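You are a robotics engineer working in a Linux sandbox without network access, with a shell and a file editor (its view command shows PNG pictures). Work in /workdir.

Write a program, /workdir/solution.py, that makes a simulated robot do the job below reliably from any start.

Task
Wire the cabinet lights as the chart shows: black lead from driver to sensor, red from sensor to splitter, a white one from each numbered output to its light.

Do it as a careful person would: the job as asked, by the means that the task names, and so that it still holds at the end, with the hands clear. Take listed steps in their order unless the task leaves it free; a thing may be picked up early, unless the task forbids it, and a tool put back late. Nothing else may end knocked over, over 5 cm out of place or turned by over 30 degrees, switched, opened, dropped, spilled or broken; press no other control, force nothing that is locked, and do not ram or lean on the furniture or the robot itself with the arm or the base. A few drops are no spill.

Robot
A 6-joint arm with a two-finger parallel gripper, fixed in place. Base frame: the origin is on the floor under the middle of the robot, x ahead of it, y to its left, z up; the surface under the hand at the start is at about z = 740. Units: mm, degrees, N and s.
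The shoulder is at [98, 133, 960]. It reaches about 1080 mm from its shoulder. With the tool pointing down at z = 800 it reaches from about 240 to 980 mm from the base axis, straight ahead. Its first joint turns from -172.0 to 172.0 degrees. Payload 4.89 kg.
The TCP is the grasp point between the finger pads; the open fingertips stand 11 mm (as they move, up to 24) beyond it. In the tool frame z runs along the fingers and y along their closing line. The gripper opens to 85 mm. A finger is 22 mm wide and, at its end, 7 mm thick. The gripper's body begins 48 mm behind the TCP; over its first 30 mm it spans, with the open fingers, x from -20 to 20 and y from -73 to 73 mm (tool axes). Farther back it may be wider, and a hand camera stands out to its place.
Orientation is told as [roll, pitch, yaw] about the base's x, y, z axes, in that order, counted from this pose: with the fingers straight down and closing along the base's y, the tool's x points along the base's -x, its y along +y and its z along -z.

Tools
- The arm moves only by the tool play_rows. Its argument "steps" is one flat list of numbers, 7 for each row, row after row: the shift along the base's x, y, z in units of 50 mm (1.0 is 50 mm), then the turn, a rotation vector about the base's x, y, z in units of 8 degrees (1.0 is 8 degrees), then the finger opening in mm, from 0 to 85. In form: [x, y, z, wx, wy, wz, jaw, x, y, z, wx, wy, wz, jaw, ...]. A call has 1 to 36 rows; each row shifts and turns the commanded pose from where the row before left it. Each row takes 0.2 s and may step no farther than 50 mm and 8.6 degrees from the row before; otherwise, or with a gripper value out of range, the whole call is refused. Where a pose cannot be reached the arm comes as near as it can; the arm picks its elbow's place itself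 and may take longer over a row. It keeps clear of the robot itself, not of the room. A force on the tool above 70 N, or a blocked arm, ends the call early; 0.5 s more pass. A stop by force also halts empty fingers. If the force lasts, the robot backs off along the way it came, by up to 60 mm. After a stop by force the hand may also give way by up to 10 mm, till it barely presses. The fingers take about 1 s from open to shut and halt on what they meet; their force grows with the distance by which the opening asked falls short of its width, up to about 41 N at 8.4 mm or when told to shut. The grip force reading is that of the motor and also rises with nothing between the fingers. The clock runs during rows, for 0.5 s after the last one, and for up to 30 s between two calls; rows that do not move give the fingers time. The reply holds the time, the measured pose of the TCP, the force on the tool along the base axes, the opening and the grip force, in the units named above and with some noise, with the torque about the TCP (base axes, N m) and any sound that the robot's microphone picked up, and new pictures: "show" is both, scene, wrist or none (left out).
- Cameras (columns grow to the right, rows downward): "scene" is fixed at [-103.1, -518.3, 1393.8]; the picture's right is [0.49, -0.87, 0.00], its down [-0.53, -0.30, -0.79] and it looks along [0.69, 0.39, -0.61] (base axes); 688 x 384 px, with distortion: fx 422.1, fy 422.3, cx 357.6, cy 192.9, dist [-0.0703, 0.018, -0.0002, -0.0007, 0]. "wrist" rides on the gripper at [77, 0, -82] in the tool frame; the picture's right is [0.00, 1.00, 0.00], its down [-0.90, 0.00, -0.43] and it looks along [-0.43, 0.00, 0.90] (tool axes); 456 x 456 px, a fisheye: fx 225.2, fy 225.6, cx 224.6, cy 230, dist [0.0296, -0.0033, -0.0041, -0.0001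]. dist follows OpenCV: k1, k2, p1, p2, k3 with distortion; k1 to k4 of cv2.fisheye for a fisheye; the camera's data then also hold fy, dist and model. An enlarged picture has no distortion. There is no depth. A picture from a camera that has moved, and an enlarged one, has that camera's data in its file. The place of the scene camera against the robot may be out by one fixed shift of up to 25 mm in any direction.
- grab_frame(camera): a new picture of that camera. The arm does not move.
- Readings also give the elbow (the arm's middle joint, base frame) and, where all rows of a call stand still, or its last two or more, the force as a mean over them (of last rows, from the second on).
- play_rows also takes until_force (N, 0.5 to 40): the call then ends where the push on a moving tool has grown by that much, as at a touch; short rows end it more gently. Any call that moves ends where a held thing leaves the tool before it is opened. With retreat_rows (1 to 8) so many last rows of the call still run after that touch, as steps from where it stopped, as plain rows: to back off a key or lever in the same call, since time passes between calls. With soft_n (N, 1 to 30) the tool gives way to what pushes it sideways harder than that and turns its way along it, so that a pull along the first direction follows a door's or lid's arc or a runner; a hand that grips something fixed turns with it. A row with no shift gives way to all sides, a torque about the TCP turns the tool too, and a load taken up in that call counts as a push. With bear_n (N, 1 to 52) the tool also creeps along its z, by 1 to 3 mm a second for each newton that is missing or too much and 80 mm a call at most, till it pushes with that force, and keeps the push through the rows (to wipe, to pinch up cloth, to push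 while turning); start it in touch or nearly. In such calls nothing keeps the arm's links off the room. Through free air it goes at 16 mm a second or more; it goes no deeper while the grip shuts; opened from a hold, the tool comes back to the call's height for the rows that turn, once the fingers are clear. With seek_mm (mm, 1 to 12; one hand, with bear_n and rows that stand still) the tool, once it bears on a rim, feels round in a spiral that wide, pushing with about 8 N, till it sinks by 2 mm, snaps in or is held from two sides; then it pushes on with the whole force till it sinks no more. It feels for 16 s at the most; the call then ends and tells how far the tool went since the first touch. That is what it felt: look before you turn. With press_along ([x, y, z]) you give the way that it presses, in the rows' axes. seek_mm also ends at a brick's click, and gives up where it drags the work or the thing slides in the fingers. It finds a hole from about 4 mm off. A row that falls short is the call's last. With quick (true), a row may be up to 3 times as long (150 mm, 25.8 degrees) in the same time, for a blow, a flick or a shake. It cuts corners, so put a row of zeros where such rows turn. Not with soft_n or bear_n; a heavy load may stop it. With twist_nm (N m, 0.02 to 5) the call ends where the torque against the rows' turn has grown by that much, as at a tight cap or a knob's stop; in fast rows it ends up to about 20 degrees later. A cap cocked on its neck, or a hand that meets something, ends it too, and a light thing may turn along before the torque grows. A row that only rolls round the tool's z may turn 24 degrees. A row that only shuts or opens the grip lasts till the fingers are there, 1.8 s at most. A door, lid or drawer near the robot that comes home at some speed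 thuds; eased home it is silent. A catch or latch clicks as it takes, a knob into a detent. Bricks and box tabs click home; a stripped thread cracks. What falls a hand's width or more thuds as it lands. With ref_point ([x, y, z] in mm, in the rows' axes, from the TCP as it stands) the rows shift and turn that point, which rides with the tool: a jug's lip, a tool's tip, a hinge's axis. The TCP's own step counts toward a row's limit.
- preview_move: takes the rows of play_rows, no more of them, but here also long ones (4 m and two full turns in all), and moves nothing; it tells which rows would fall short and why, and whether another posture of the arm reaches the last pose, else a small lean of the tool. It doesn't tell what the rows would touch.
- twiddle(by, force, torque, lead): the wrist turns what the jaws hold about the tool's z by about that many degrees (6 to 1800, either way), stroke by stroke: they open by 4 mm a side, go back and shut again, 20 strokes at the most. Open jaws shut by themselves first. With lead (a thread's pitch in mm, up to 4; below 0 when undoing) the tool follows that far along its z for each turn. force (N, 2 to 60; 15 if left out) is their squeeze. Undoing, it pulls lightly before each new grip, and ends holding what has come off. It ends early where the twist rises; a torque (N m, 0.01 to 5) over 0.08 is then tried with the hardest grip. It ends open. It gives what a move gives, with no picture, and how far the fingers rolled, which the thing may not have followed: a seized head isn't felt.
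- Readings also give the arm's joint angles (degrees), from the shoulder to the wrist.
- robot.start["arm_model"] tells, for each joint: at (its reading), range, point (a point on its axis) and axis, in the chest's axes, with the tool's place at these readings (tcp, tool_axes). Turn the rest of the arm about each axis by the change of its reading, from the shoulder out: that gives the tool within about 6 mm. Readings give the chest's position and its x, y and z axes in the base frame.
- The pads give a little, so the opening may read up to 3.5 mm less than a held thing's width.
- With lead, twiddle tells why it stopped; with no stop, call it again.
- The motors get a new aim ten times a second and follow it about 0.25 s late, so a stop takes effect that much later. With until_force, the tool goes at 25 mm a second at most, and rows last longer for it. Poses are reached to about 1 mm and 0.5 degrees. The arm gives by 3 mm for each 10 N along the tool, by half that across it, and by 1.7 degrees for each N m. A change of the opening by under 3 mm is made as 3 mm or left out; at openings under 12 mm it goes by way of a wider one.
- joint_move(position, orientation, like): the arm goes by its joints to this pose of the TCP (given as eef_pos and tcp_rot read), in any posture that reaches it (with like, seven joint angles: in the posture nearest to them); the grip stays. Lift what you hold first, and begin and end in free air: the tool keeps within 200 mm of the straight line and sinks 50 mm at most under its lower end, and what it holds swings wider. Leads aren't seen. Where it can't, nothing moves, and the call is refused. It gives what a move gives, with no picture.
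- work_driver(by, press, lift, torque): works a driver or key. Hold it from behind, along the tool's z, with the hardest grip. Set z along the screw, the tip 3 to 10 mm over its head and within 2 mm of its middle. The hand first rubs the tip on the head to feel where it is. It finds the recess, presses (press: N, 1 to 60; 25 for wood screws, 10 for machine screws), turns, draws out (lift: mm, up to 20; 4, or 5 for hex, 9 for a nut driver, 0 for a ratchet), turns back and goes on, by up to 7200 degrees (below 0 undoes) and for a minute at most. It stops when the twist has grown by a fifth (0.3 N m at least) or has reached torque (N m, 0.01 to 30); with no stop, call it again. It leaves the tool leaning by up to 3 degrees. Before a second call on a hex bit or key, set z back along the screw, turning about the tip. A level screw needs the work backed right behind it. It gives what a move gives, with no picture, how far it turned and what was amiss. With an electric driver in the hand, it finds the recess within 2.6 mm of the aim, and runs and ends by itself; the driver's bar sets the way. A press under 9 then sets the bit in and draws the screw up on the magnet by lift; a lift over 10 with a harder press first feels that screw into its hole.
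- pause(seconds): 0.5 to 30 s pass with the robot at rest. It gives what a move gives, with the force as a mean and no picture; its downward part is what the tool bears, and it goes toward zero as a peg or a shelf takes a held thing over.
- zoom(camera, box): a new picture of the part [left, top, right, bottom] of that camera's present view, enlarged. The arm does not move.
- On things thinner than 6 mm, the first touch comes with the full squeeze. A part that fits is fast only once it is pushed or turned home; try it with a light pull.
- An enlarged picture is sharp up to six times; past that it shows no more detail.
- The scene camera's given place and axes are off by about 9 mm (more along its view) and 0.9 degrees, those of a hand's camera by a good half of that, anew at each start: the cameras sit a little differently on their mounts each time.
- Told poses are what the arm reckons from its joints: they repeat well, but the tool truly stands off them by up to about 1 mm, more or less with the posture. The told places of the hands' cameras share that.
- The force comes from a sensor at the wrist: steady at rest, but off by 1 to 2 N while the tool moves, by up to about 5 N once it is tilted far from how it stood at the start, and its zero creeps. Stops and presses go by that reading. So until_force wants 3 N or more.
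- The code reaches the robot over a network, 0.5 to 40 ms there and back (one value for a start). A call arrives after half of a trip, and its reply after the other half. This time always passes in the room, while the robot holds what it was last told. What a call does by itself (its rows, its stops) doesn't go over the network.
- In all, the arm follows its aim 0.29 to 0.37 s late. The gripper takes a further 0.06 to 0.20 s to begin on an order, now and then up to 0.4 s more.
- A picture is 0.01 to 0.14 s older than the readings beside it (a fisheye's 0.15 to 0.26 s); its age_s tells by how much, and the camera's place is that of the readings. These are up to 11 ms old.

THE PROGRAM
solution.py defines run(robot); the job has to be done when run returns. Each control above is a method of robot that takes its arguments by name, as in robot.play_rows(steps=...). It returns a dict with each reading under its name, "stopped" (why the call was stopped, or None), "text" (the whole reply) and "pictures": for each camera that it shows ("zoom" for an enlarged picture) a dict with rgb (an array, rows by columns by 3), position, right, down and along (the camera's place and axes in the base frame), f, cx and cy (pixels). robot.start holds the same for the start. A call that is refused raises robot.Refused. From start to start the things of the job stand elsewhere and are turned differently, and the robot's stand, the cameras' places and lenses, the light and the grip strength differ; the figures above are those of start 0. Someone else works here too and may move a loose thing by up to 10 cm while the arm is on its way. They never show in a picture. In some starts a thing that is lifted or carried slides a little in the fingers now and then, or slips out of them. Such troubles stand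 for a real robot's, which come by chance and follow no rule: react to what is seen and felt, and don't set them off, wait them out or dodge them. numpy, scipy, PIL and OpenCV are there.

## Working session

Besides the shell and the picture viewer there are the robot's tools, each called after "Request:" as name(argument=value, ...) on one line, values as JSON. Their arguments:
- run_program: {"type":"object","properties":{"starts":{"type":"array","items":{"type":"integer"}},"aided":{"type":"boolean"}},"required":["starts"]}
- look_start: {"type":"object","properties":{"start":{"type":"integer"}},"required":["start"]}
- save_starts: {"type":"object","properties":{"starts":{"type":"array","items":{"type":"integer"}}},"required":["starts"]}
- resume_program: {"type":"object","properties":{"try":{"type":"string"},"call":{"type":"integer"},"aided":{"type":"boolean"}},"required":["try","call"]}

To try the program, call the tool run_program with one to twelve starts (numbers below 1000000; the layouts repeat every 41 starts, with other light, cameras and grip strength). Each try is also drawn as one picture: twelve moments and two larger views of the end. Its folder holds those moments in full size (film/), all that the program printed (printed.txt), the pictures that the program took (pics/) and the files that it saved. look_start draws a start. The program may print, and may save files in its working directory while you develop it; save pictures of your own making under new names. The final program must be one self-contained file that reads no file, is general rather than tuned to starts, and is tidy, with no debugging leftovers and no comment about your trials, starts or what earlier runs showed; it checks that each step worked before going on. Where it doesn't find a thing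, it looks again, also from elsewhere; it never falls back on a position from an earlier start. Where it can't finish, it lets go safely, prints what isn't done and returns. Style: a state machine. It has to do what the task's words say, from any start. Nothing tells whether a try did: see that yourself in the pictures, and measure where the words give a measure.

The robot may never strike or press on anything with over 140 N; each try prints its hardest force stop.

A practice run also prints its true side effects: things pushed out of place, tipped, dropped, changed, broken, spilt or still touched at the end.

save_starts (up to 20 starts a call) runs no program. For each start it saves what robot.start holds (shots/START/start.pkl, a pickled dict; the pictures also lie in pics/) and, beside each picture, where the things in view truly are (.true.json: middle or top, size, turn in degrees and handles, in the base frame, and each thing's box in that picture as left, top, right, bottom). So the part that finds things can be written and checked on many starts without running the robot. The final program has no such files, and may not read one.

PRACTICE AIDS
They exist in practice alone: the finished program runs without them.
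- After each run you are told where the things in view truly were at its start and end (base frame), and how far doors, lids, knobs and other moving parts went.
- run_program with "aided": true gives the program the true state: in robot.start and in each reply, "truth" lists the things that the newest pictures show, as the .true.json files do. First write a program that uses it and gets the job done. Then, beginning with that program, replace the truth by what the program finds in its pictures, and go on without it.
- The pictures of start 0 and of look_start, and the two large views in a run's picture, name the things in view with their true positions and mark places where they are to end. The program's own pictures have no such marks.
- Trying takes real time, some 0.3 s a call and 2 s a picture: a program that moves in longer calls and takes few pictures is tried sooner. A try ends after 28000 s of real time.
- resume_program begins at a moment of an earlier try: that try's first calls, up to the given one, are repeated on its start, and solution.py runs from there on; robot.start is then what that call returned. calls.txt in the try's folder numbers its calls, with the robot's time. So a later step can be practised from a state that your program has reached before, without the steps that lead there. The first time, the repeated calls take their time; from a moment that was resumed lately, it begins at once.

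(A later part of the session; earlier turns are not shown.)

```bash
cd /workdir; cat src/a_head.py src/b_rail.py
```

```text
"""Wire the cabinet lights: twelve barrel plugs go into the sockets of a rail.

Positions are kept in the rail frame: the origin is on the table under the driver's socket,
x runs along the rail towards the lights, y points into the sockets and z is up (mm, degrees).
"""
import itertools
from collections import Counter
from dataclasses import dataclass, field, replace
from enum import Enum, auto

import cv2
import numpy as np
from scipy.optimize import least_squares
from scipy.spatial import cKDTree
from scipy.spatial.transform import Rotation

# The rail and its sockets.
TABLE_Z = 740.0
SOCKET_Z = 37.5
SOCKET_X = {
    "driver out": 0.0, "sensor in": 80.0, "sensor out": 120.0, "splitter in": 200.0,
    "output 1": 253.0, "output 2": 289.0, "output 3": 325.0, "output 4": 361.0,
    "light 1": 450.0, "light 2": 535.0, "light 3": 620.0, "light 4": 705.0,
}
RAIL_ENDS = (-110.0, 745.0)
RAIL_HEIGHT = 60.0
FACING = 90.0
TABLE_EDGE = -272.0

# The leads.
COLOURS = ("black", "red", "white")
CABLE_LENGTH = {"black": 212.0, "red": 235.0, "white": 500.0}
CABLE_Z = 2.0
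PLUG_Z = 7.0
BODY = 13.0
SLEEVE = 23.0
CHART = [("black", "driver out", "sensor in"), ("red", "sensor out", "splitter in"),
         *(("white", f"output {n}", f"light {n}") for n in (1, 2, 3, 4))]

# The hand.
ARM_ROOT = np.array([60.0, 0.0, 960.0])
MAST = np.array([-183.0, -111.0, 0.0])
BITE = 19.0
SURVEY_EYES = np.array([[340.0, -120.0, 400.0], [220.0, -170.0, 370.0], [470.0, -170.0, 370.0]])
SIGHTING_STATIONS = [
    ((290, -130, 260), 90, [(190, 370), (440, 630), (-10, 210)]),
    ((380, -100, 210), 150, [(240, 460)]),
    ((580, -85, 180), 90, [(440, 540), (610, 710)]),
    ((230, -100, 210), 30, [(190, 370)]),
    ((130, -85, 180), 90, [(-10, 10), (190, 300)]),
]
MOST_ROUNDS = 70

UP = np.array([0.0, 0.0, 1.0])
TOOL_DOWN = np.diag([-1.0, 1.0, -1.0])


# ---------------------------------------------------------------- geometry

def unit(degrees):
    """Level unit vector with this heading."""
    angle = np.radians(degrees)
    return np.stack([np.cos(angle), np.sin(angle), np.zeros_like(angle)], axis=-1)


def wrap(degrees):
    return (degrees + 180.0) % 360.0 - 180.0


def attitude(angles):
    """Rotation by heading, then roll about that heading, then pitch (nose down is positive)."""
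    return Rotation.from_euler("ZXY", angles, degrees=True).as_matrix()


def tool_axes(angles):
    return attitude(angles) @ TOOL_DOWN


@dataclass
class Frame:
    """A level frame on the table, given by its origin and heading in the base frame."""
    x: float = 0.0
    y: float = 0.0
    heading: float = 0.0
    z: float = TABLE_Z

    @property
    def axes(self):
        return attitude([self.heading, 0.0, 0.0])

    def to_base(self, points):
        return np.asarray(points, float) @ self.axes.T + [self.x, self.y, self.z]

    def from_base(self, points):
        return (np.asarray(points, float) - [self.x, self.y, self.z]) @ self.axes


@dataclass
class View:
    """A picture with its camera; the rows of `axes` are right, down and along."""
    rgb: np.ndarray
    position: np.ndarray
    axes: np.ndarray
    focal: np.ndarray
    centre: np.ndarray
    model: str
    dist: np.ndarray

    @classmethod
    def of(cls, picture):
        u, _, vt = np.linalg.svd(np.array([picture[k] for k in ("right", "down", "along")], float))
        return cls(np.asarray(picture["rgb"]), np.array(picture["position"], float), u @ vt,
                   np.array([picture["f"], picture.get("fy", picture["f"])], float),
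                   np.array([picture["cx"], picture["cy"]], float) - 0.5,
                   picture.get("model", "pinhole"), np.array(picture.get("dist", []), float))

    def seated(self, mount):
        """The view with its mounting error (shift and turn in camera axes) taken out."""
        turn = Rotation.from_rotvec(mount[3:], degrees=True).as_matrix()
        return replace(self, position=self.position + mount[:3] @ self.axes, axes=turn.T @ self.axes)

    def within(self, frame):
        return replace(self, position=frame.from_base(self.position), axes=self.axes @ frame.axes)

    def project(self, points):
        q = (np.asarray(points, float) - self.position) @ self.axes.T
        k = self.dist
        if self.model == "fisheye":
            r = np.maximum(np.hypot(q[..., 0], q[..., 1]), 1e-9)
            t = np.arctan2(r, q[..., 2])
            scale = t * np.polyval([k[3], k[2], k[1], k[0], 1.0], t * t) / r
        else:
            scale = 1.0 / np.maximum(q[..., 2], 1e-3)
            if len(k):
                r2 = np.minimum((q[..., 0] ** 2 + q[..., 1] ** 2) * scale ** 2, 2.0)
                scale = scale * np.polyval([k[4], k[1], k[0], 1.0], r2)
        return q[..., :2] * scale[..., None] * self.focal + self.centre

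    def locate(self, pixels, z):
        """The points at height z that these pixels of an undistorted picture show."""
        flat = (np.asarray(pixels, float) - self.centre) / self.focal
        rays = flat @ self.axes[:2] + self.axes[2]
        return self.position + rays * ((z - self.position[2]) / rays[..., 2])[..., None]

    def margin(self, pixels):
        """How far these pixels lie inside the picture."""
        height, width = self.rgb.shape[:2]
        x, y = pixels[..., 0], pixels[..., 1]
        inside = np.minimum(np.minimum(x, width - 1 - x), np.minimum(y, height - 1 - y))
        if self.model == "fisheye":
            inside = np.minimum(inside, 0.53 * width - np.hypot(x - self.centre[0], y - self.centre[1]))
        return inside

    def sample(self, points, image=None):
        """The picture (or an image made from it) on a grid of points, and each one's margin."""
        pixels = np.clip(self.project(points), -1e4, 1e4).astype(np.float32)
        image = self.rgb if image is None else image
        values = cv2.remap(image, pixels, None, cv2.INTER_LINEAR, borderMode=cv2.BORDER_REPLICATE)
        return values, self.margin(pixels)


def level_grid(xs, ys, z):
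    x, y = np.meshgrid(xs, ys)
    return np.stack([x, y, np.full_like(x, z)], axis=-1)


def blur(image, sigma):
    return cv2.GaussianBlur(image, (0, 0), sigma)


# ---------------------------------------------------------------- finding the rail

def rail_candidates(view):
    """Rough rail frames with their scores, best first: a grey bar with one dark box, on wood."""
    cell, middle = 8.0, 320.0
    ticks = np.arange(-1500.0, 1500.0, cell)
    grid = level_grid(ticks, ticks, TABLE_Z + 50.0)
    rgb, margin = view.sample(grid, blur(view.rgb, 0.8))
    seen = (margin > 0).astype(np.float32)
    log = np.log(rgb.astype(np.float32) + 6.0)

    def contrast(image, scale):
        around = blur(image * seen, 12) / (blur(seen, 12) + 1e-3)
        return np.clip((image - around) / scale, -1, 1) * seen

    grey, bright = contrast(log[..., 2] - log[..., 0], 0.2), contrast(log.mean(axis=-1), 0.5)
    offsets = level_grid(np.arange(-60, 61) * cell, np.arange(-60, 61) * cell, 0.0)
    found = []
    for heading in np.arange(-180.0, 180.0, 2.5):
        x, y = offsets @ unit(heading) + middle, offsets @ unit(heading + 90)

        def mean_over(*boxes):
            mask = sum((x > x0) & (x < x1) & (y > y0) & (y < y1) for x0, x1, y0, y1 in boxes)
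            return (mask / mask.sum()).astype(np.float32)

        bar = (mean_over((-90, 730, 0, 80)) - 0.5 * mean_over((-90, 730, -110, -50))
               - 0.2 * mean_over((-90, 730, 120, 150))
               - 0.3 * mean_over((-155, -125, 0, 90), (765, 795, 0, 90)))
        boxes = 0.5 * (mean_over((-85, 20, 0, 55), (185, 380, 0, 55)) - mean_over((62, 138, 0, 55)))
        score = (cv2.filter2D(grey, -1, bar, borderType=cv2.BORDER_CONSTANT)
                 + cv2.filter2D(bright, -1, boxes, borderType=cv2.BORDER_CONSTANT))
        score[(grid @ unit(heading + 90) < 250) | (np.hypot(grid[..., 0], grid[..., 1]) > 1150)] = -9
        best = np.unravel_index(score.argmax(), score.shape)
        origin = grid[best] - middle * unit(heading)
        found.append((float(score[best]), Frame(origin[0], origin[1], heading)))
    distinct = []
    for score, frame in sorted(found, key=lambda pair: -pair[0]):
        if all(np.hypot(frame.x - f.x, frame.y - f.y) > 150 or abs(wrap(frame.heading - f.heading)) > 18
               for _, f in distinct):
            distinct.append((score, frame))
    return distinct[:3]


def find_sockets(view, slack):
    """Pixels of the holes in the white devices, by name; the view may be out by `slack` mm."""
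    cell, half = 0.25, 22
    xs, zs = np.arange(-50.0, 755.0, cell), np.arange(-45.0, 45.0, cell) + SOCKET_Z
    x, z = np.meshgrid(xs, zs)
    face, margin = view.sample(np.stack([x, np.zeros_like(x), z], axis=-1),
                               blur(view.rgb.astype(np.float32).mean(axis=-1), 0.7))
    radius = np.hypot(*np.mgrid[-half:half + 1, -half:half + 1]) * cell
    hole = np.clip(radius - 2.6, 0, 1).astype(np.float32)
    match = np.pad(cv2.matchTemplate(face, hole, cv2.TM_CCOEFF_NORMED), half)
    match[(margin < 15) | (blur(face, 4) > 0.7 * blur(face, 16))] = 0
    row = int(np.argmin(abs(zs - SOCKET_Z)))
    columns = {name: int(np.argmin(abs(xs - at))) for name, at in SOCKET_X.items() if "sensor" not in name}
    reach, near = int(slack / cell), int(3.0 / cell)
    peaks = cv2.dilate(np.clip(match - 0.6, 0, 1), np.ones((2 * near + 1, 2 * near + 1), np.uint8))
    votes = sum(peaks[row - reach:row + reach + 1, c - reach:c + reach + 1] for c in columns.values())
    votes = blur(votes, 4) - 0.1 * np.hypot(*np.mgrid[-reach:reach + 1, -reach:reach + 1]) / reach
    down, across = np.array(np.unravel_index(votes.argmax(), votes.shape)) - reach
    pixels = {}
    for name, column in columns.items():
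        top, left = row + down - 2 * near, column + across - 2 * near
        window = match[top:top + 4 * near + 1, left:left + 4 * near + 1]
        if window.size and window.max() > 0.8:
            weight = np.clip(window - 0.9 * window.max(), 0, None)
            i, j = (np.indices(window.shape) * weight).sum(axis=(1, 2)) / weight.sum()
            pixels[name] = view.project([xs[0] + (left + j) * cell, 0.0, zs[0] + (top + i) * cell])
    return pixels


def fit_rail(sightings, frame):
    """The rail frame, the hand camera's mounting error and the misses (mm) of the sightings."""
    def misses(p):
        rail, rows = Frame(*p[:3]), []
        for view, pixels in sightings:
            camera = view.seated(p[3:]).within(rail)
            for name, pixel in pixels.items():
                socket = np.array([SOCKET_X[name], 0.0, SOCKET_Z])
                depth = (socket - camera.position) @ camera.axes[2]
                rows.append((camera.project(socket) - pixel) * depth / camera.focal)
        return np.reshape(rows, (-1, 2))

    first = np.array([frame.x, frame.y, frame.heading, 0, 0, 0, 0, 0, 0])
    spread = np.array([40, 40, 3, 6, 6, 6, 0.6, 0.6, 0.6])
    fit = least_squares(lambda p: np.r_[misses(p).ravel() / 0.3, (p - first) / spread], first, loss="soft_l1")
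    return Frame(*fit.x[:3]), fit.x[3:], np.linalg.norm(misses(fit.x), axis=1)
```

```bash
cd /workdir; cat src/c_leads.py src/e_hand.py
```

```text
# ---------------------------------------------------------------- seeing the leads

@dataclass(eq=False)
class Plug:
    """A plug by the middle of its body; `cable` runs from its sleeve to that of its mate.

    `reverse` is the same plug read the other way round, where the picture allows that too.
    """
    colour: str
    position: np.ndarray
    heading: float
    score: float = 1.0
    socket: str = ""
    name: object = field(default_factory=object)
    reverse: "Plug" = None
    mate: "Plug" = None
    cable: np.ndarray = None
    margin: float = 0.0

    @classmethod
    def seated(cls, colour, socket, name):
        return cls(colour, np.array([SOCKET_X[socket], -BODY, SOCKET_Z]), FACING, socket=socket, name=name)

    def at(self, along):
        return self.position + np.multiply.outer(along, unit(self.heading))


def ramp(values, low, high):
    return np.clip((values - low) / (high - low), 0.0, 1.0)


def lead_masks(rgb, table):
    """How black, red and white each pixel is, judged against the wood around it."""
    def spread(image):
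        small = cv2.resize(image, None, fx=0.125, fy=0.125, interpolation=cv2.INTER_AREA)
        return cv2.resize(blur(small, 4) + 0.02 * blur(small, 16), image.shape[1::-1])

    log = np.log(blur(rgb.astype(np.float32), 0.7) + 8.0)
    warm, ruddy = log[..., 0] - log[..., 2], log[..., 0] - log[..., 1]
    wood = table & (warm > np.percentile(warm[table], 70) - 0.2) & (ruddy < np.median(ruddy[table]) + 0.2)
    wood = wood.astype(np.float32)
    r, g, b = np.moveaxis(log - spread(log * wood[..., None]) / (spread(wood)[..., None] + 1e-9), -1, 0)
    grey, dark = ramp(b - r, 0.08, 0.28), ramp(-g, 0.25, 0.55)
    black = cv2.dilate(grey * dark, cv2.getStructuringElement(cv2.MORPH_CROSS, (3, 3)))
    return np.stack([black, ramp(r - g, 0.15, 0.45), grey * (1 - dark)], axis=-1)


def top_view(views, low, high, cell):
    """Pictures taken from one point, joined into one of the table as seen straight down.

    Its channels tell how black, red and white a spot is, and whether it was seen.
    """
    grid = level_grid(np.arange(low[0], high[0], cell), np.arange(high[1], low[1], -cell), 0.0)
    table = (grid[..., 1] > TABLE_EDGE + 3) & (grid[..., 1] < -2)
    table[:, [0, -1]] = False
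    image = np.zeros(grid.shape[:2] + (4,), np.float32)
    deepest = np.zeros(grid.shape[:2])
    for view in views:
        rgb, margin = view.sample(grid)
        better = table & (margin > deepest)
        if better.sum() > 100:
            image[better, :3], image[better, 3] = lead_masks(rgb, table & (margin > 0))[better], 1.0
            deepest[better] = margin[better]
    eye = views[0].position
    return View(image, eye, np.diag([1.0, -1.0, -1.0]), np.full(2, eye[2] / cell),
                np.array([eye[0] - low[0], high[1] - eye[1]]) / cell, "pinhole", np.zeros(0))


def plug_fit(top, own, poses):
    """How well a lying plug explains the mask `own`, for each pose (x, y, heading, added width)."""
    centre = np.c_[poses[:, :2], np.full(len(poses), PLUG_Z)]
    ahead, left = unit(poses[:, 2]), unit(poses[:, 2] + 90)
    slant = (centre - top.position) / (top.position[2] - PLUG_Z)
    lean_x, lean_y = (np.sum(slant * axis, axis=1, keepdims=True) for axis in (ahead, left))
    long, wide = (half + 5 * abs(lean) + 2 * np.hypot(1, lean) for half, lean in ((11, lean_x), (5, lean_y)))
    wide = wide + np.clip(poses[:, 3:], -1.0, 3.0)

    def mean(x, y):
        x, y = np.broadcast_arrays(x + 0 * long, y)
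        return top.sample(centre[:, None] + x[..., None] * ahead[:, None] + y[..., None] * left[:, None], own)[0].mean(1)

    run, side = np.repeat([-8.0, -4.0, 0.0, 4.0, 8.0], 2), np.tile([-1.0, 1.0], 5)
    run = run + 5 * lean_x * side * np.clip(3 * lean_y, -1, 1)
    end, corner = np.repeat([-1.0, 1.0], 2), np.tile([-1.0, 1.0], 2)
    drift = 5 * lean_y * end * np.clip(3 * lean_x, -1, 1)
    flanks = mean(run, side * (wide - 1.3)), mean(run, side * (wide + 1.3))
    ends = (mean(end * (long - 1.3), 4.0 * corner + drift),
            mean(end * (long + 1.5), (5.6 - 0.6 * end) * corner + drift))
    sleeve = mean(np.array([-20.0, -20.0, -22.0, -26.0, -29.0, -32.0]), np.array([-2.5, 2.5, 0, 0, 0, 0]))
    beyond = mean(np.array([26.0, 29.0, 32.0]), 0.0)
    body = mean(np.tile([-9.0, -3.0, 3.0, 9.0], 2), np.repeat([-2.5, 2.5], 4))
    return (0.4 * flanks[0] - 0.3 * flanks[1] + 0.3 * ends[0] - 0.25 * ends[1]
            + 0.3 * sleeve - 0.15 * beyond + 0.5 * (body - 1) - 0.02 * abs(poses[:, 3]))


def find_plugs(top, colour):
    """The plugs of this colour that lie in the top view, the clearest first."""
    cell = top.position[2] / top.focal[0]
    own, seen = top.rgb[..., COLOURS.index(colour)], top.rgb[..., 3]
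    own = cv2.morphologyEx(own, cv2.MORPH_CLOSE, np.ones((int(2 / cell) | 1,) * 2, np.uint8))
    solid = (own > 0.4) | (seen < 0.5) & (blur(own, 4 / cell) > 0.15)
    depth = cv2.distanceTransform(solid.astype(np.uint8), cv2.DIST_L2, 5) * cell * (own > 0.4)
    stride = int(round(2.0 / cell))
    spots = top.locate(np.argwhere(depth[::stride, ::stride] > 4.5)[:, ::-1] * stride, PLUG_Z)
    if not len(spots):
        return []
    own = blur(own + 0.5 * (1 - seen), 0.6 / cell)
    poses = np.array([(x, y, heading, 0.0) for x, y, _ in spots for heading in range(-180, 180, 10)])
    scores = np.concatenate([plug_fit(top, own, part) for part in np.array_split(poses, len(poses) // 20000 + 1)])
    nudges = np.array(list(itertools.product((-1, 0, 1), (-1, 0, 1), (-5, 0, 5), (-1, 0, 1))), float)

    def settle(pose):
        for size in (2.0, 1.0, 1.0, 0.5, 0.5, 0.25):
            fits = plug_fit(top, own, pose + size * nudges)
            pose = pose + size * nudges[fits.argmax()]
        return Plug(colour, np.array([pose[0], pose[1], PLUG_Z]), wrap(pose[2]), float(fits.max()))

    plugs = []
    while scores.max() > 0.3:
        pose = poses[scores.argmax()]
        plug, reverse = sorted((settle(pose), settle(pose + [0, 0, 180, 0])), key=lambda p: -p.score)
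        plug.reverse = reverse if reverse.score > plug.score - 0.25 else None
        plugs.append(plug)
        offsets = poses[:, :2] - pose[:2]
        scores[(abs(offsets @ unit(pose[2])[:2]) < 20) & (abs(offsets @ unit(pose[2] + 90)[:2]) < 11)] = -1
    return sorted((p for p in plugs if p.score > 0.42), key=lambda p: -p.score)


def cable_costs(top, colour):
    """For each pixel, the cost of a step of this colour's cable through it."""
    cell = top.position[2] / top.focal[0]
    own, others = top.rgb[..., COLOURS.index(colour)], top.rgb[..., :3].sum(axis=-1)

    def depth(mask):
        return cv2.distanceTransform((mask > 0.5).astype(np.uint8), cv2.DIST_L2, 5) * cell

    on_own = 3.0 * (1 - np.minimum(blur(depth(own), 0.5 / cell) / 1.7, 1)) ** 2
    hidden = 0.6 + 2.4 * (1 - np.minimum(blur(depth(others), 0.5 / cell) / 1.7, 1)) ** 2
    return np.where(top.rgb[..., 3] > 0.5, np.minimum(on_own, hidden), 0.8).astype(np.float32)


def droop(run, plug):
    """Height of a cable at this distance from a plug's sleeve."""
    share = np.clip(run / (135.0 if plug.socket else 30.0), 0, 1)
    return CABLE_Z + (plug.position[2] - CABLE_Z) * (1 - share * share * (3 - 2 * share))


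def follow_cable(top, costs, plug, ends):
    """Beam search along the cable of a plug: the cheapest way (cost, points) to each of the ends.

    The entry for None is the cheapest way of the lead's length, wherever it ends.
    """
    step, length = 5.0, CABLE_LENGTH[plug.colour]
    turns = np.array([-26.0, -17.0, -10.0, -4.5, 0.0, 4.5, 10.0, 17.0, 26.0])
    aside = np.arange(-4.5, 5.0, 1.5)
    points = plug.at(-SLEEVE) + aside[:, None] * unit(plug.heading + 90)
    headings, total = np.full(len(aside), plug.heading + 180.0), (aside / 3.0) ** 2
    stages, ways = [(points, None)], {}

    def way_to(index):
        way = []
        for stage_points, parents in reversed(stages):
            way.append(stage_points[index])
            index = index if parents is None else parents[index]
        return np.array(way[::-1])

    for run in np.arange(step, length + 45.0, step):
        headings = headings[:, None] + turns
        z = droop(run, plug)
        if ends and all(end.socket for end in ends):
            z = max(z, droop(length - run, ends[0]))
        rise = z - points[0, 2]
        moves = np.sqrt(step ** 2 - rise ** 2) * unit(headings) + rise * UP
        misfit = sum(top.sample(points[:, None] + share * moves, costs)[0] for share in (0.5, 1.0)) / 2
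        total = (total[:, None] + misfit + (turns / 22.0) ** 2).ravel()
        points, headings = (points[:, None] + moves).reshape(-1, 3), headings.ravel()
        order = np.argsort(total)
        order = order[total[order] < total[order[0]] + 16.0]
        cells = np.round(np.c_[points[order, :2] / 1.5, headings[order] % 360 / 9.0]).astype(np.int64)
        keep = order[np.sort(np.unique(cells @ [1 << 24, 1 << 8, 1], return_index=True)[1])[:1500]]
        points, headings, total = points[keep], headings[keep], total[keep]
        stages.append((points, keep // len(turns)))
        if run <= length < run + step:
            ways[None] = total[0], way_to(0)
        for end in ends if run > length - 60.0 else ():
            offsets = top.locate(top.project(end.at(-SLEEVE)), z) - points
            ahead, aside = offsets @ unit(end.heading), offsets @ unit(end.heading + 90)
            slack = 7.0 if plug.socket or end.socket else 5.0
            cost = (total + (aside / 3.0) ** 2 + (wrap(headings - end.heading) / 35.0) ** 2
                    + 0.5 * ((run + ahead - length) / slack) ** 2 + 99.0 * (abs(ahead - 3.0) > 3.5))
            if cost.min() < ways.get(end, (90.0,))[0]:
                ways[end] = cost.min(), np.vstack([way_to(cost.argmin()), end.at(-SLEEVE)])
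    return ways


def pairings(items):
    """All ways to split the items into pairs; of an odd number, one is paired with None."""
    items = list(items) + [None] * (len(items) % 2)
    if not items:
        yield []
    for other in items[1:]:
        for rest in pairings([item for item in items[1:] if item is not other]):
            yield [(items[0], other)] + rest


def pair_up(top, costs, plugs, doubts):
    """Give each plug its mate and cable, by the cheapest set of traced cables.

    `doubts` holds what earlier looks said against each pair of names; it is brought up to date.
    """
    readings = {reading: plug for plug in plugs for reading in (plug, plug.reverse) if reading}
    best = {}
    for start, plug in readings.items():
        ends = [end for end, other in readings.items() if other is not plug and not other.socket]
        for end, (cost, way) in follow_cable(top, costs, start, ends).items():
            other = readings.get(end)
            cost += 30.0 * (plug.score - start.score + (other.score - end.score if end else 0.0))
            if cost < best.get((plug, other), (np.inf,))[0]:
                best[plug, other], best[other, plug] = (cost, start, way), (cost, end, way[::-1])

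    def price(a, b):
        traced = best[a, b][0] if (a, b) in best else 100.0 + 900.0 * bool(a.socket and b.socket)
        return traced + (doubts.get(frozenset((a.name, b.name)), 0.0) if b else 0.0)

    ranked = sorted(((sum(price(*pair) for pair in pairs), pairs) for pairs in pairings(plugs)), key=lambda r: r[0])
    least, chosen = ranked[0]
    for total, pairs in reversed(ranked):
        doubts.update({frozenset((a.name, b.name)): min(0.7 * (total - least), 20.0) for a, b in pairs if b})
    for pair in chosen:
        margin = next((total - least for total, pairs in ranked if pair not in pairs), np.inf)
        for plug, mate in (pair, pair[::-1]):
            if plug:
                _, reading, plug.cable = best.get((plug, mate), best[plug, None])
                plug.position, plug.heading = reading.position, reading.heading
                plug.mate, plug.margin = mate, margin if (plug, mate) in best else 0.0


# ---------------------------------------------------------------- the arm and its camera

class Hand:
    """Moves the tool and takes pictures, all in the rail frame."""

    def __init__(self, robot):
        self.robot = robot
        self.reading = robot.start
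        self.rail = Frame()
        self.mount = np.zeros(6)
        self.jaw = 85.0
        self.heard = ""
        self.lens = View.of(robot.start["pictures"]["wrist"])
        position, axes = np.array(self.reading["eef_pos"], float), self._told_attitude() @ TOOL_DOWN
        self.lens = replace(self.lens, position=(self.lens.position - position) @ axes, axes=self.lens.axes @ axes)
        self._aim_at_reading()

    def _told_attitude(self):
        return Rotation.from_euler("xyz", self.reading["tcp_rot"], degrees=True).as_matrix()

    def _aim_at_reading(self):
        self._aim = np.array(self.reading["eef_pos"], float)
        self._aim_angles = Rotation.from_matrix(self._told_attitude()).as_euler("ZXY", degrees=True)
        joints = self.reading["joint angles"]
        wound = joints[0] - joints[-1]
        self._aim_angles[0] = wound + wrap(self._aim_angles[0] - wound)

    @property
    def position(self):
        return self.rail.from_base(self.reading["eef_pos"])

    @property
    def axes(self):
        return self.rail.axes.T @ self._told_attitude() @ TOOL_DOWN

    @property
    def aim(self):
        return self.rail.from_base(self._aim)

    @property
    def angles(self):
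        return self._aim_angles - [self.rail.heading, 0.0, 0.0]

    @property
    def force(self):
        return np.array(self.reading.get("mean force", self.reading["wrist_force"])) @ self.rail.axes

    @property
    def width(self):
        return self.reading["width"]

    def posture(self, positions, angles):
        """The room to spare (mm) and the last joint's angle, for the tool at these positions.

        The room ends where the arm is stretched out, folded up or against the mast on its stand.
        """
        along = self.rail.axes @ tool_axes(angles)[:, 2]
        wrist = self.rail.to_base(positions) - 242.0 * along - ARM_ROOT
        radius = np.maximum(np.hypot(wrist[..., 0], wrist[..., 1]), 135.0)
        swing = np.degrees(np.arctan2(wrist[..., 1], wrist[..., 0]) - np.arcsin(134.0 / radius))
        ahead, side = unit(swing), unit(swing + 90)
        link = np.cross(along, side)
        arm = wrist - 134.0 * side - 100.0 * link / np.linalg.norm(link, axis=-1, keepdims=True)
        span = np.linalg.norm(arm, axis=-1)
        bend = np.arccos(np.clip((425.0 ** 2 + span ** 2 - 392.0 ** 2) / (850.0 * span), -1, 1))
        elbow = 425.0 * np.cos(np.arctan2(arm[..., 2], np.sum(arm * ahead, axis=-1)) + bend)
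        to_mast = np.hypot(np.maximum(elbow - ahead @ MAST, 0), side @ MAST - 7.0)
        spare = np.min([803.0 - span, span - 200.0, 2.0 * (to_mast - 148.0)], axis=0)
        return spare, wrap(swing - self.rail.heading - angles[0])

    def reaches(self, positions, angles):
        spare, twist = self.posture(positions, angles)
        return bool(np.all(spare > 0) and np.all(abs(twist) < 163.0))

    def move(self, position=None, angles=None, jaw=None, step=40.0, turn=7.5, rest=0, **limits):
        """Go straight to a pose, `step` mm a row; tell whether the move ran to its end."""
        self.jaw = self.jaw if jaw is None else float(jaw)
        goal = self._aim if position is None else self.rail.to_base(position)
        goal_angles = self._aim_angles
        if angles is not None:
            twist = self.posture(self.rail.from_base(goal), angles)[1]
            wound = np.degrees(np.arctan2(goal[1], goal[0] - 60.0)) - 10.0 - twist
            goal_angles = np.array([wound + wrap(angles[0] + self.rail.heading - wound), *angles[1:]])
        shift, change = goal - self._aim, goal_angles - self._aim_angles
        count = int(max(1, np.ceil(np.linalg.norm(shift) / step), np.ceil(np.linalg.norm(change) / turn)))
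        stages = Rotation.from_euler("ZXY", np.linspace(self._aim_angles, goal_angles, count + 1), degrees=True)
        turns = (stages[1:] * stages[:-1].inv()).as_rotvec(degrees=True)
        rows = [[*shift / count / 50.0, *w / 8.0, self.jaw] for w in turns] + [[0.0] * 6 + [self.jaw]] * rest
        self.heard = ""
        for first in range(0, len(rows), 36):
            self.reading = self.robot.play_rows(steps=np.ravel(rows[first:first + 36]).tolist(), **limits)
            self.heard += str(self.reading.get("heard", ""))
            if self.reading["stopped"] or "out of reach" in self.reading["text"]:
                self._aim_at_reading()
                return False
        self._aim, self._aim_angles = goal, goal_angles
        return True

    def settle(self, position=None, angles=None, **options):
        """Move in free air and come to rest; later moves count from where the tool is measured."""
        arrived = self.move(position, angles, rest=2, **options)
        self._aim_at_reading()
        return arrived

    def camera(self):
        """The hand camera as it stands now, in the rail frame."""
        lens = self.lens.seated(self.mount)
        return replace(lens, position=self.position + self.axes @ lens.position, axes=lens.axes @ self.axes.T)

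    def corrected(self, view):
        return view.seated(self.mount).within(self.rail)

    def wide(self):
        return View.of(self.robot.grab_frame(camera="wrist")["pictures"]["wrist"])

    def zoom(self, points):
        """An enlarged picture, as told, that takes in these points."""
        camera, lens = self.camera(), self.lens
        q = (np.reshape(points, (-1, 3)) - camera.position) @ camera.axes.T
        flat = q[:, :2] / np.maximum(q[:, 2:], 0.3 * np.linalg.norm(q, axis=1, keepdims=True))
        window = np.r_[flat.min(axis=0), flat.max(axis=0)]

        def spanned(box):
            corners = (np.array(list(itertools.product(box[0::2], box[1::2]))) - lens.centre) / lens.focal
            bent = np.linalg.norm(corners, axis=1, keepdims=True) + 1e-9
            corners = corners / bent * np.tan(np.minimum(bent / (1 + lens.dist[0] * bent ** 2), 1.4))
            return np.r_[corners.min(axis=0), corners.max(axis=0)]

        size = np.array(lens.rgb.shape[1::-1], float)
        pixels = camera.project(np.reshape(points, (-1, 3)))
        box = least_squares(lambda b: spanned(b) - window, np.r_[pixels.min(axis=0), pixels.max(axis=0)]).x
        middle = np.clip((box[:2] + box[2:]) / 2, 14, size - 14)
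        half = np.maximum(abs(box[2:] - box[:2]) / 2, 12)
        box = np.clip(np.r_[middle - half, middle + half], 0, np.r_[size, size])
        return View.of(self.robot.zoom(camera="wrist", box=box.tolist())["pictures"]["zoom"])

    def look_from(self, eye, heading=FACING, pitch=0.0):
        """Bring the camera to this point."""
        angles = (heading, 0.0, pitch)
        return self.settle(eye - tool_axes(angles) @ self.lens.seated(self.mount).position, angles)
```

```bash
cd /workdir; cat src/f_plan.py
```

```text
# ---------------------------------------------------------------- choosing holds and moves

@dataclass
class Hold:
    """A way to hold a lead: "firm" or "loose" by a plug, by the "cable", or "pressed" from above."""
    kind: str
    plug: Plug
    point: np.ndarray
    heading: float
    cost: float
    jaw: float
    gap: float
    along: float = 0.0
    tilt: tuple = (0.0, 0.0, 0.0)
    depth: float = BITE

    def pose(self):
        """The tool's pose, with its lowest corner `gap` above the table."""
        angles = np.array([self.heading, 0.0, 0.0]) + self.tilt
        axes = tool_axes(angles)
        lowest = abs(axes[2]) @ [6.0, self.jaw / 2 + 7.0, 5.0] + 5.0 * (1 + axes[2, 2]) * (self.tilt[2] != 0)
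        back = BITE + (lowest + self.gap - self.point[2]) / -axes[2, 2]
        return self.point + self.along * unit(self.heading) - back * axes[:, 2], angles


def lead_line(plug, step=3.0):
    """A lead from the pin of this plug on: points, their distance from that plug, and their radii."""
    corners = np.vstack([plug.at(np.array([20.0, 0.0])), plug.cable, plug.mate.at(np.array([0.0, 20.0]))])
    runs = np.r_[0.0, np.cumsum(np.linalg.norm(np.diff(corners, axis=0), axis=1))] - 20.0
    run = np.arange(-20.0, runs[-1], step)
    to_plug = np.minimum(abs(run), abs(run - runs[-2]))
    points = np.stack([np.interp(run, runs, column) for column in corners.T], axis=1)
    return points, run, np.select([to_plug < 7.0, to_plug < 22.0], [7.5, 4.0], 2.0)


def dragged(line, index, shifts):
    """Where a line of points comes to lie when one of them is carried by each of the shifts."""
    links = np.linalg.norm(np.diff(line, axis=0), axis=1)
    moved = np.repeat(line[None], len(shifts), axis=0)
    for _ in range(8):
        moved[:, index] += shifts / 8
        for side, stop in ((-1, -1), (1, len(line))):
            for i in range(index + side, stop, side):
                gap = moved[:, i] - moved[:, i - side]
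                length = np.linalg.norm(gap, axis=1, keepdims=True) + 1e-9
                moved[:, i] -= gap * np.maximum(1 - links[min(i, i - side)] / length, 0)
    run = np.r_[0.0, np.cumsum(links)]
    stiff = np.exp(-((run - run[index]) / 70.0) ** 2)[:, None]
    return stiff * (line + shifts[:, None]) + (1 - stiff) * moved


class Bench:
    """The leads as last seen, and what the hand can do among them."""

    def __init__(self, hand, plugs):
        self.hand, self.plugs = hand, plugs
        self.lines = {plug: lead_line(plug) for plug in plugs}
        self.firsts = [plug for plug in plugs if plugs.index(plug) < plugs.index(plug.mate)]
        self.loops = [self.lines[plug][0] for plug in self.firsts if plug.socket and plug.mate.socket]
        self.face = np.array([(x, 0.0, z, 1.0) for x in np.arange(*RAIL_ENDS, 5.0)
                              for z in np.linspace(2.0, RAIL_HEIGHT, 6)])

    def other_leads(self, plug):
        """All the other leads, as rows of x, y, z and radius."""
        return np.vstack([np.c_[self.lines[p][0], self.lines[p][2]] for p in self.firsts if plug not in (p, p.mate)]
                         or [[1e4, 1e4, 0.0, 0.0]])

    def things_around(self, plug, run):
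        """Whatever the fingers must miss when they take this plug's lead at `run` mm from the plug."""
        points, runs, radii = self.lines[plug]
        things = np.vstack([self.face, self.other_leads(plug), np.c_[points, radii][abs(runs - run) > 26.0]])
        return things[np.linalg.norm(things[:, :2] - points[np.argmin(abs(runs - run)), :2], axis=1) < 110.0]

    @staticmethod
    def room(things, position, angles, jaw):
        """The least distance between the gripper and these things."""
        x, y, z = ((things[:, :3] - position) @ tool_axes(angles)).T
        wide, thick = 11.0 + 0.3 * np.maximum(-z - 15.0, 0), jaw / 2 + 7.0 + 0.49 * np.maximum(14.0 - z, 0)
        gaps = np.max([abs(x) - wide, abs(y) - thick, z - BITE - 5.0], axis=0) - things[:, 3]
        return gaps.min(initial=99.0)

    def best_of(self, holds, things):
        """The cheapest of these holds that is within reach and has room, or None."""
        best = None
        for hold in sorted(holds, key=lambda h: h.cost):
            if best and best.cost <= hold.cost:
                break
            position, angles = hold.pose()
            room = self.room(things, position, angles, hold.jaw)
            if room > 0.8 and self.hand.reaches(position, angles):
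                hold.cost += 0.25 * max(0.0, (1.5 if hold.gap > 4 else 4.0) - room)
                best = hold if not best or hold.cost < best.cost else best
        return best

    def firm_hold(self, plug):
        """An upright hold, square on the plug, that can push it home."""
        if plug.score:
            holds = [Hold("firm", plug, plug.position, plug.heading, 0.1 * (26 - jaw) - 0.1 * along, jaw, 2.0, along)
                     for jaw in (26.0, 21.0) for along in (-2.5, -5.0)]
            return self.best_of(holds, self.things_around(plug, 0.0))

    def loose_hold(self, plug):
        """Any hold on the plug that is good enough to move it."""
        if plug.score and not plug.socket:
            holds = [Hold("loose", plug, plug.position, plug.heading,
                          0.03 * abs(along) + 0.04 * abs(roll) + 0.02 * abs(pitch) + 0.1 * gap + turn / 400, jaw, gap,
                          along, (turn, roll, pitch))
                     for jaw, along, turn, pitch in itertools.product((25.0, 20.0), (0, -6, 6, -12, 12), (0, 180),
                                                                      (0, -15, 15, -25, 25))
                     for roll, gap in ((0, 2.0), (0, 5.5), (-10, 1.5), (10, 1.5), (-18, 1.0), (18, 1.0))]
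            return self.best_of(holds, self.things_around(plug, 0.0))

    def holds_on_lead(self, plug):
        """Holds all along this plug's lead, each with its distance from the plug."""
        points, runs, _ = self.lines[plug]
        holds = [(0.0, self.loose_hold(plug)), (runs[-1] - 20.0, self.loose_hold(plug.mate))]
        if plug.score:
            pressing = [Hold("pressed", plug, plug.position + [0, -out, 0], FACING, 2.5 + 0.1 * out, 0.0, 14.0,
                             tilt=(0, 0, pitch)) for out in (0, 3, 6, 9) for pitch in (0, -15)]
            holds.append((0.0, self.best_of(pressing, self.things_around(plug, 0.0))))
        for i in np.flatnonzero((runs > 38.0) & (runs < runs[-1] - 58.0))[::4]:
            if points[i, 2] < 5.0 and points[i, 1] > TABLE_EDGE + 10:
                ahead = points[i - 2] - points[i + 2]
                heading = np.degrees(np.arctan2(ahead[1], ahead[0]))
                options = [Hold("cable", plug, points[i], heading, 1.0 + 0.02 * abs(pitch) + turn / 400, 14.0, 0.0,
                                tilt=(turn, 0, pitch)) for turn in (0, 180) for pitch in (0, -15, 15)]
                holds.append((runs[i], self.best_of(options, self.things_around(plug, runs[i]))))
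        return [(run, hold) for run, hold in holds if hold]

    def trapped(self, points):
        """How deep each point lies inside the loop of a wired lead (negative outside)."""
        return np.array([max([cv2.pointPolygonTest(loop[:, :2].astype(np.float32), (float(x), float(y)), True)
                              for loop in self.loops], default=-99.0) for x, y, _ in points])

    def shift_for(self, plug, keep_out, tried):
        """The hold and the shift that best bring a plug to where it is easy to take, or None."""
        others = cKDTree(self.other_leads(plug)[:, :2])
        loose = np.array([p.position for p in self.plugs if not p.socket and p not in (plug, plug.mate)]
                         or [[1e4, 1e4, 0.0]])
        line, runs, _ = lead_line(plug, 10.0)
        line = line * [1, 1, 0]
        shifts = np.array([far * unit(heading) for far in (30, 55, 85, 120, 160) for heading in range(0, 360, 20)])
        snared = self.trapped([plug.position])[0] > 0
        best = (np.inf, None, None)
        for run, hold in self.holds_on_lead(plug):
            index = int(np.argmin(abs(runs - run)))
            moved = dragged(line, index, shifts)
            spot, hand_spot = moved[:, 2], hold.point + shifts
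            travel = np.linalg.norm(moved - line, axis=2)
            crowd = others.query(moved[:, 1:4, :2])[0].min(axis=1)
            covered = np.linalg.norm(moved[:, :, None] - loose * [1, 1, 0], axis=3) < 22.0
            spare = self.hand.posture(moved[:, [2, -3]] + 26.0 * UP, (FACING, 0, 0))[0]
            slack = runs[-1] - runs[0] - np.linalg.norm(np.diff(moved, axis=1), axis=2).sum(axis=1)
            position, angles = hold.pose()
            cost = (hold.cost + 1.2 * tried.get(hold.kind, 0) + 0.004 * run + 0.004 * np.linalg.norm(shifts, axis=1)
                    + 4.0 * ramp(-crowd, -32.0, -8.0) + 5.0 * ramp(spot[:, 1], -70.0, -15.0)
                    + 0.15 * np.maximum(-225.0 - moved[:, [2, -3], 1].min(axis=1), 0)
                    + np.maximum(20.0 - spare, 0) @ [0.08, 0.01] + 0.025 * np.maximum(slack, 0)
                    + 6.0 * ramp(self.trapped(spot), -15.0, 10.0)
                    + 5.0 * ramp(keep_out(spot), -20.0, 15.0) + 3.0 * ramp(-travel[:, 2], -25.0, 0.0)
                    + 0.7 * (covered & (travel > 10.0)[..., None]).any(axis=1).sum(axis=1)
                    + 5.0 * (snared and run < 20.0) + (hold.kind == "pressed") * 0.04 * abs(shifts).sum(axis=1))
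            taut = (travel[:, -3] > 1.0) & bool(plug.mate.socket)
            cost[taut | (hand_spot[:, 1] > -48.0) | (hand_spot[:, 1] < TABLE_EDGE + 22)] = np.inf
            for i in np.argsort(cost)[:8]:
                if cost[i] < best[0] and self.hand.reaches(position + shifts[i], angles):
                    best = cost[i], hold, shifts[i]
        return best[1:] if best[1] else None

    def seat_pose(self, hold, socket):
        """The tool's pose with the held plug home in this socket; it leans over if it has to."""
        for roll in (0, 10, -10, 18, -18, 25, -25, 32, -32):
            angles = np.array([FACING, roll, 0.0])
            position = [SOCKET_X[socket], -BODY, SOCKET_Z] - tool_axes(angles) @ [hold.along, 0.0, hold.depth]
            if self.hand.reaches(position + np.array([[0, 8, 0], [0, -50, 0], [0, -50, 20]]), angles):
                return position, angles

    def way_to_socket(self, plug, x):
        """Where to carry a plug on its way to a socket: round the wired loops, without tugging."""
        low, high = sorted((plug.position[0], x))
        between = [y for loop in self.loops for px, y, _ in loop if low - 10 < px < high - 30]
        out = max(min(between, default=-35.0) - 25.0, -215.0)
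        way = np.array([[plug.position[0], min(plug.position[1], out), 0.0], [x, out, 0.0]])
        if plug.mate.socket:
            anchor = plug.mate.at(-SLEEVE - 15.0) * [1, 1, 0]
            limit = max(np.linalg.norm(plug.position - anchor) - 10.0, 0.8 * CABLE_LENGTH[plug.colour])
            way = anchor + (way - anchor) * np.minimum(1, limit / np.linalg.norm(way - anchor, axis=1))[:, None]
        return way
```

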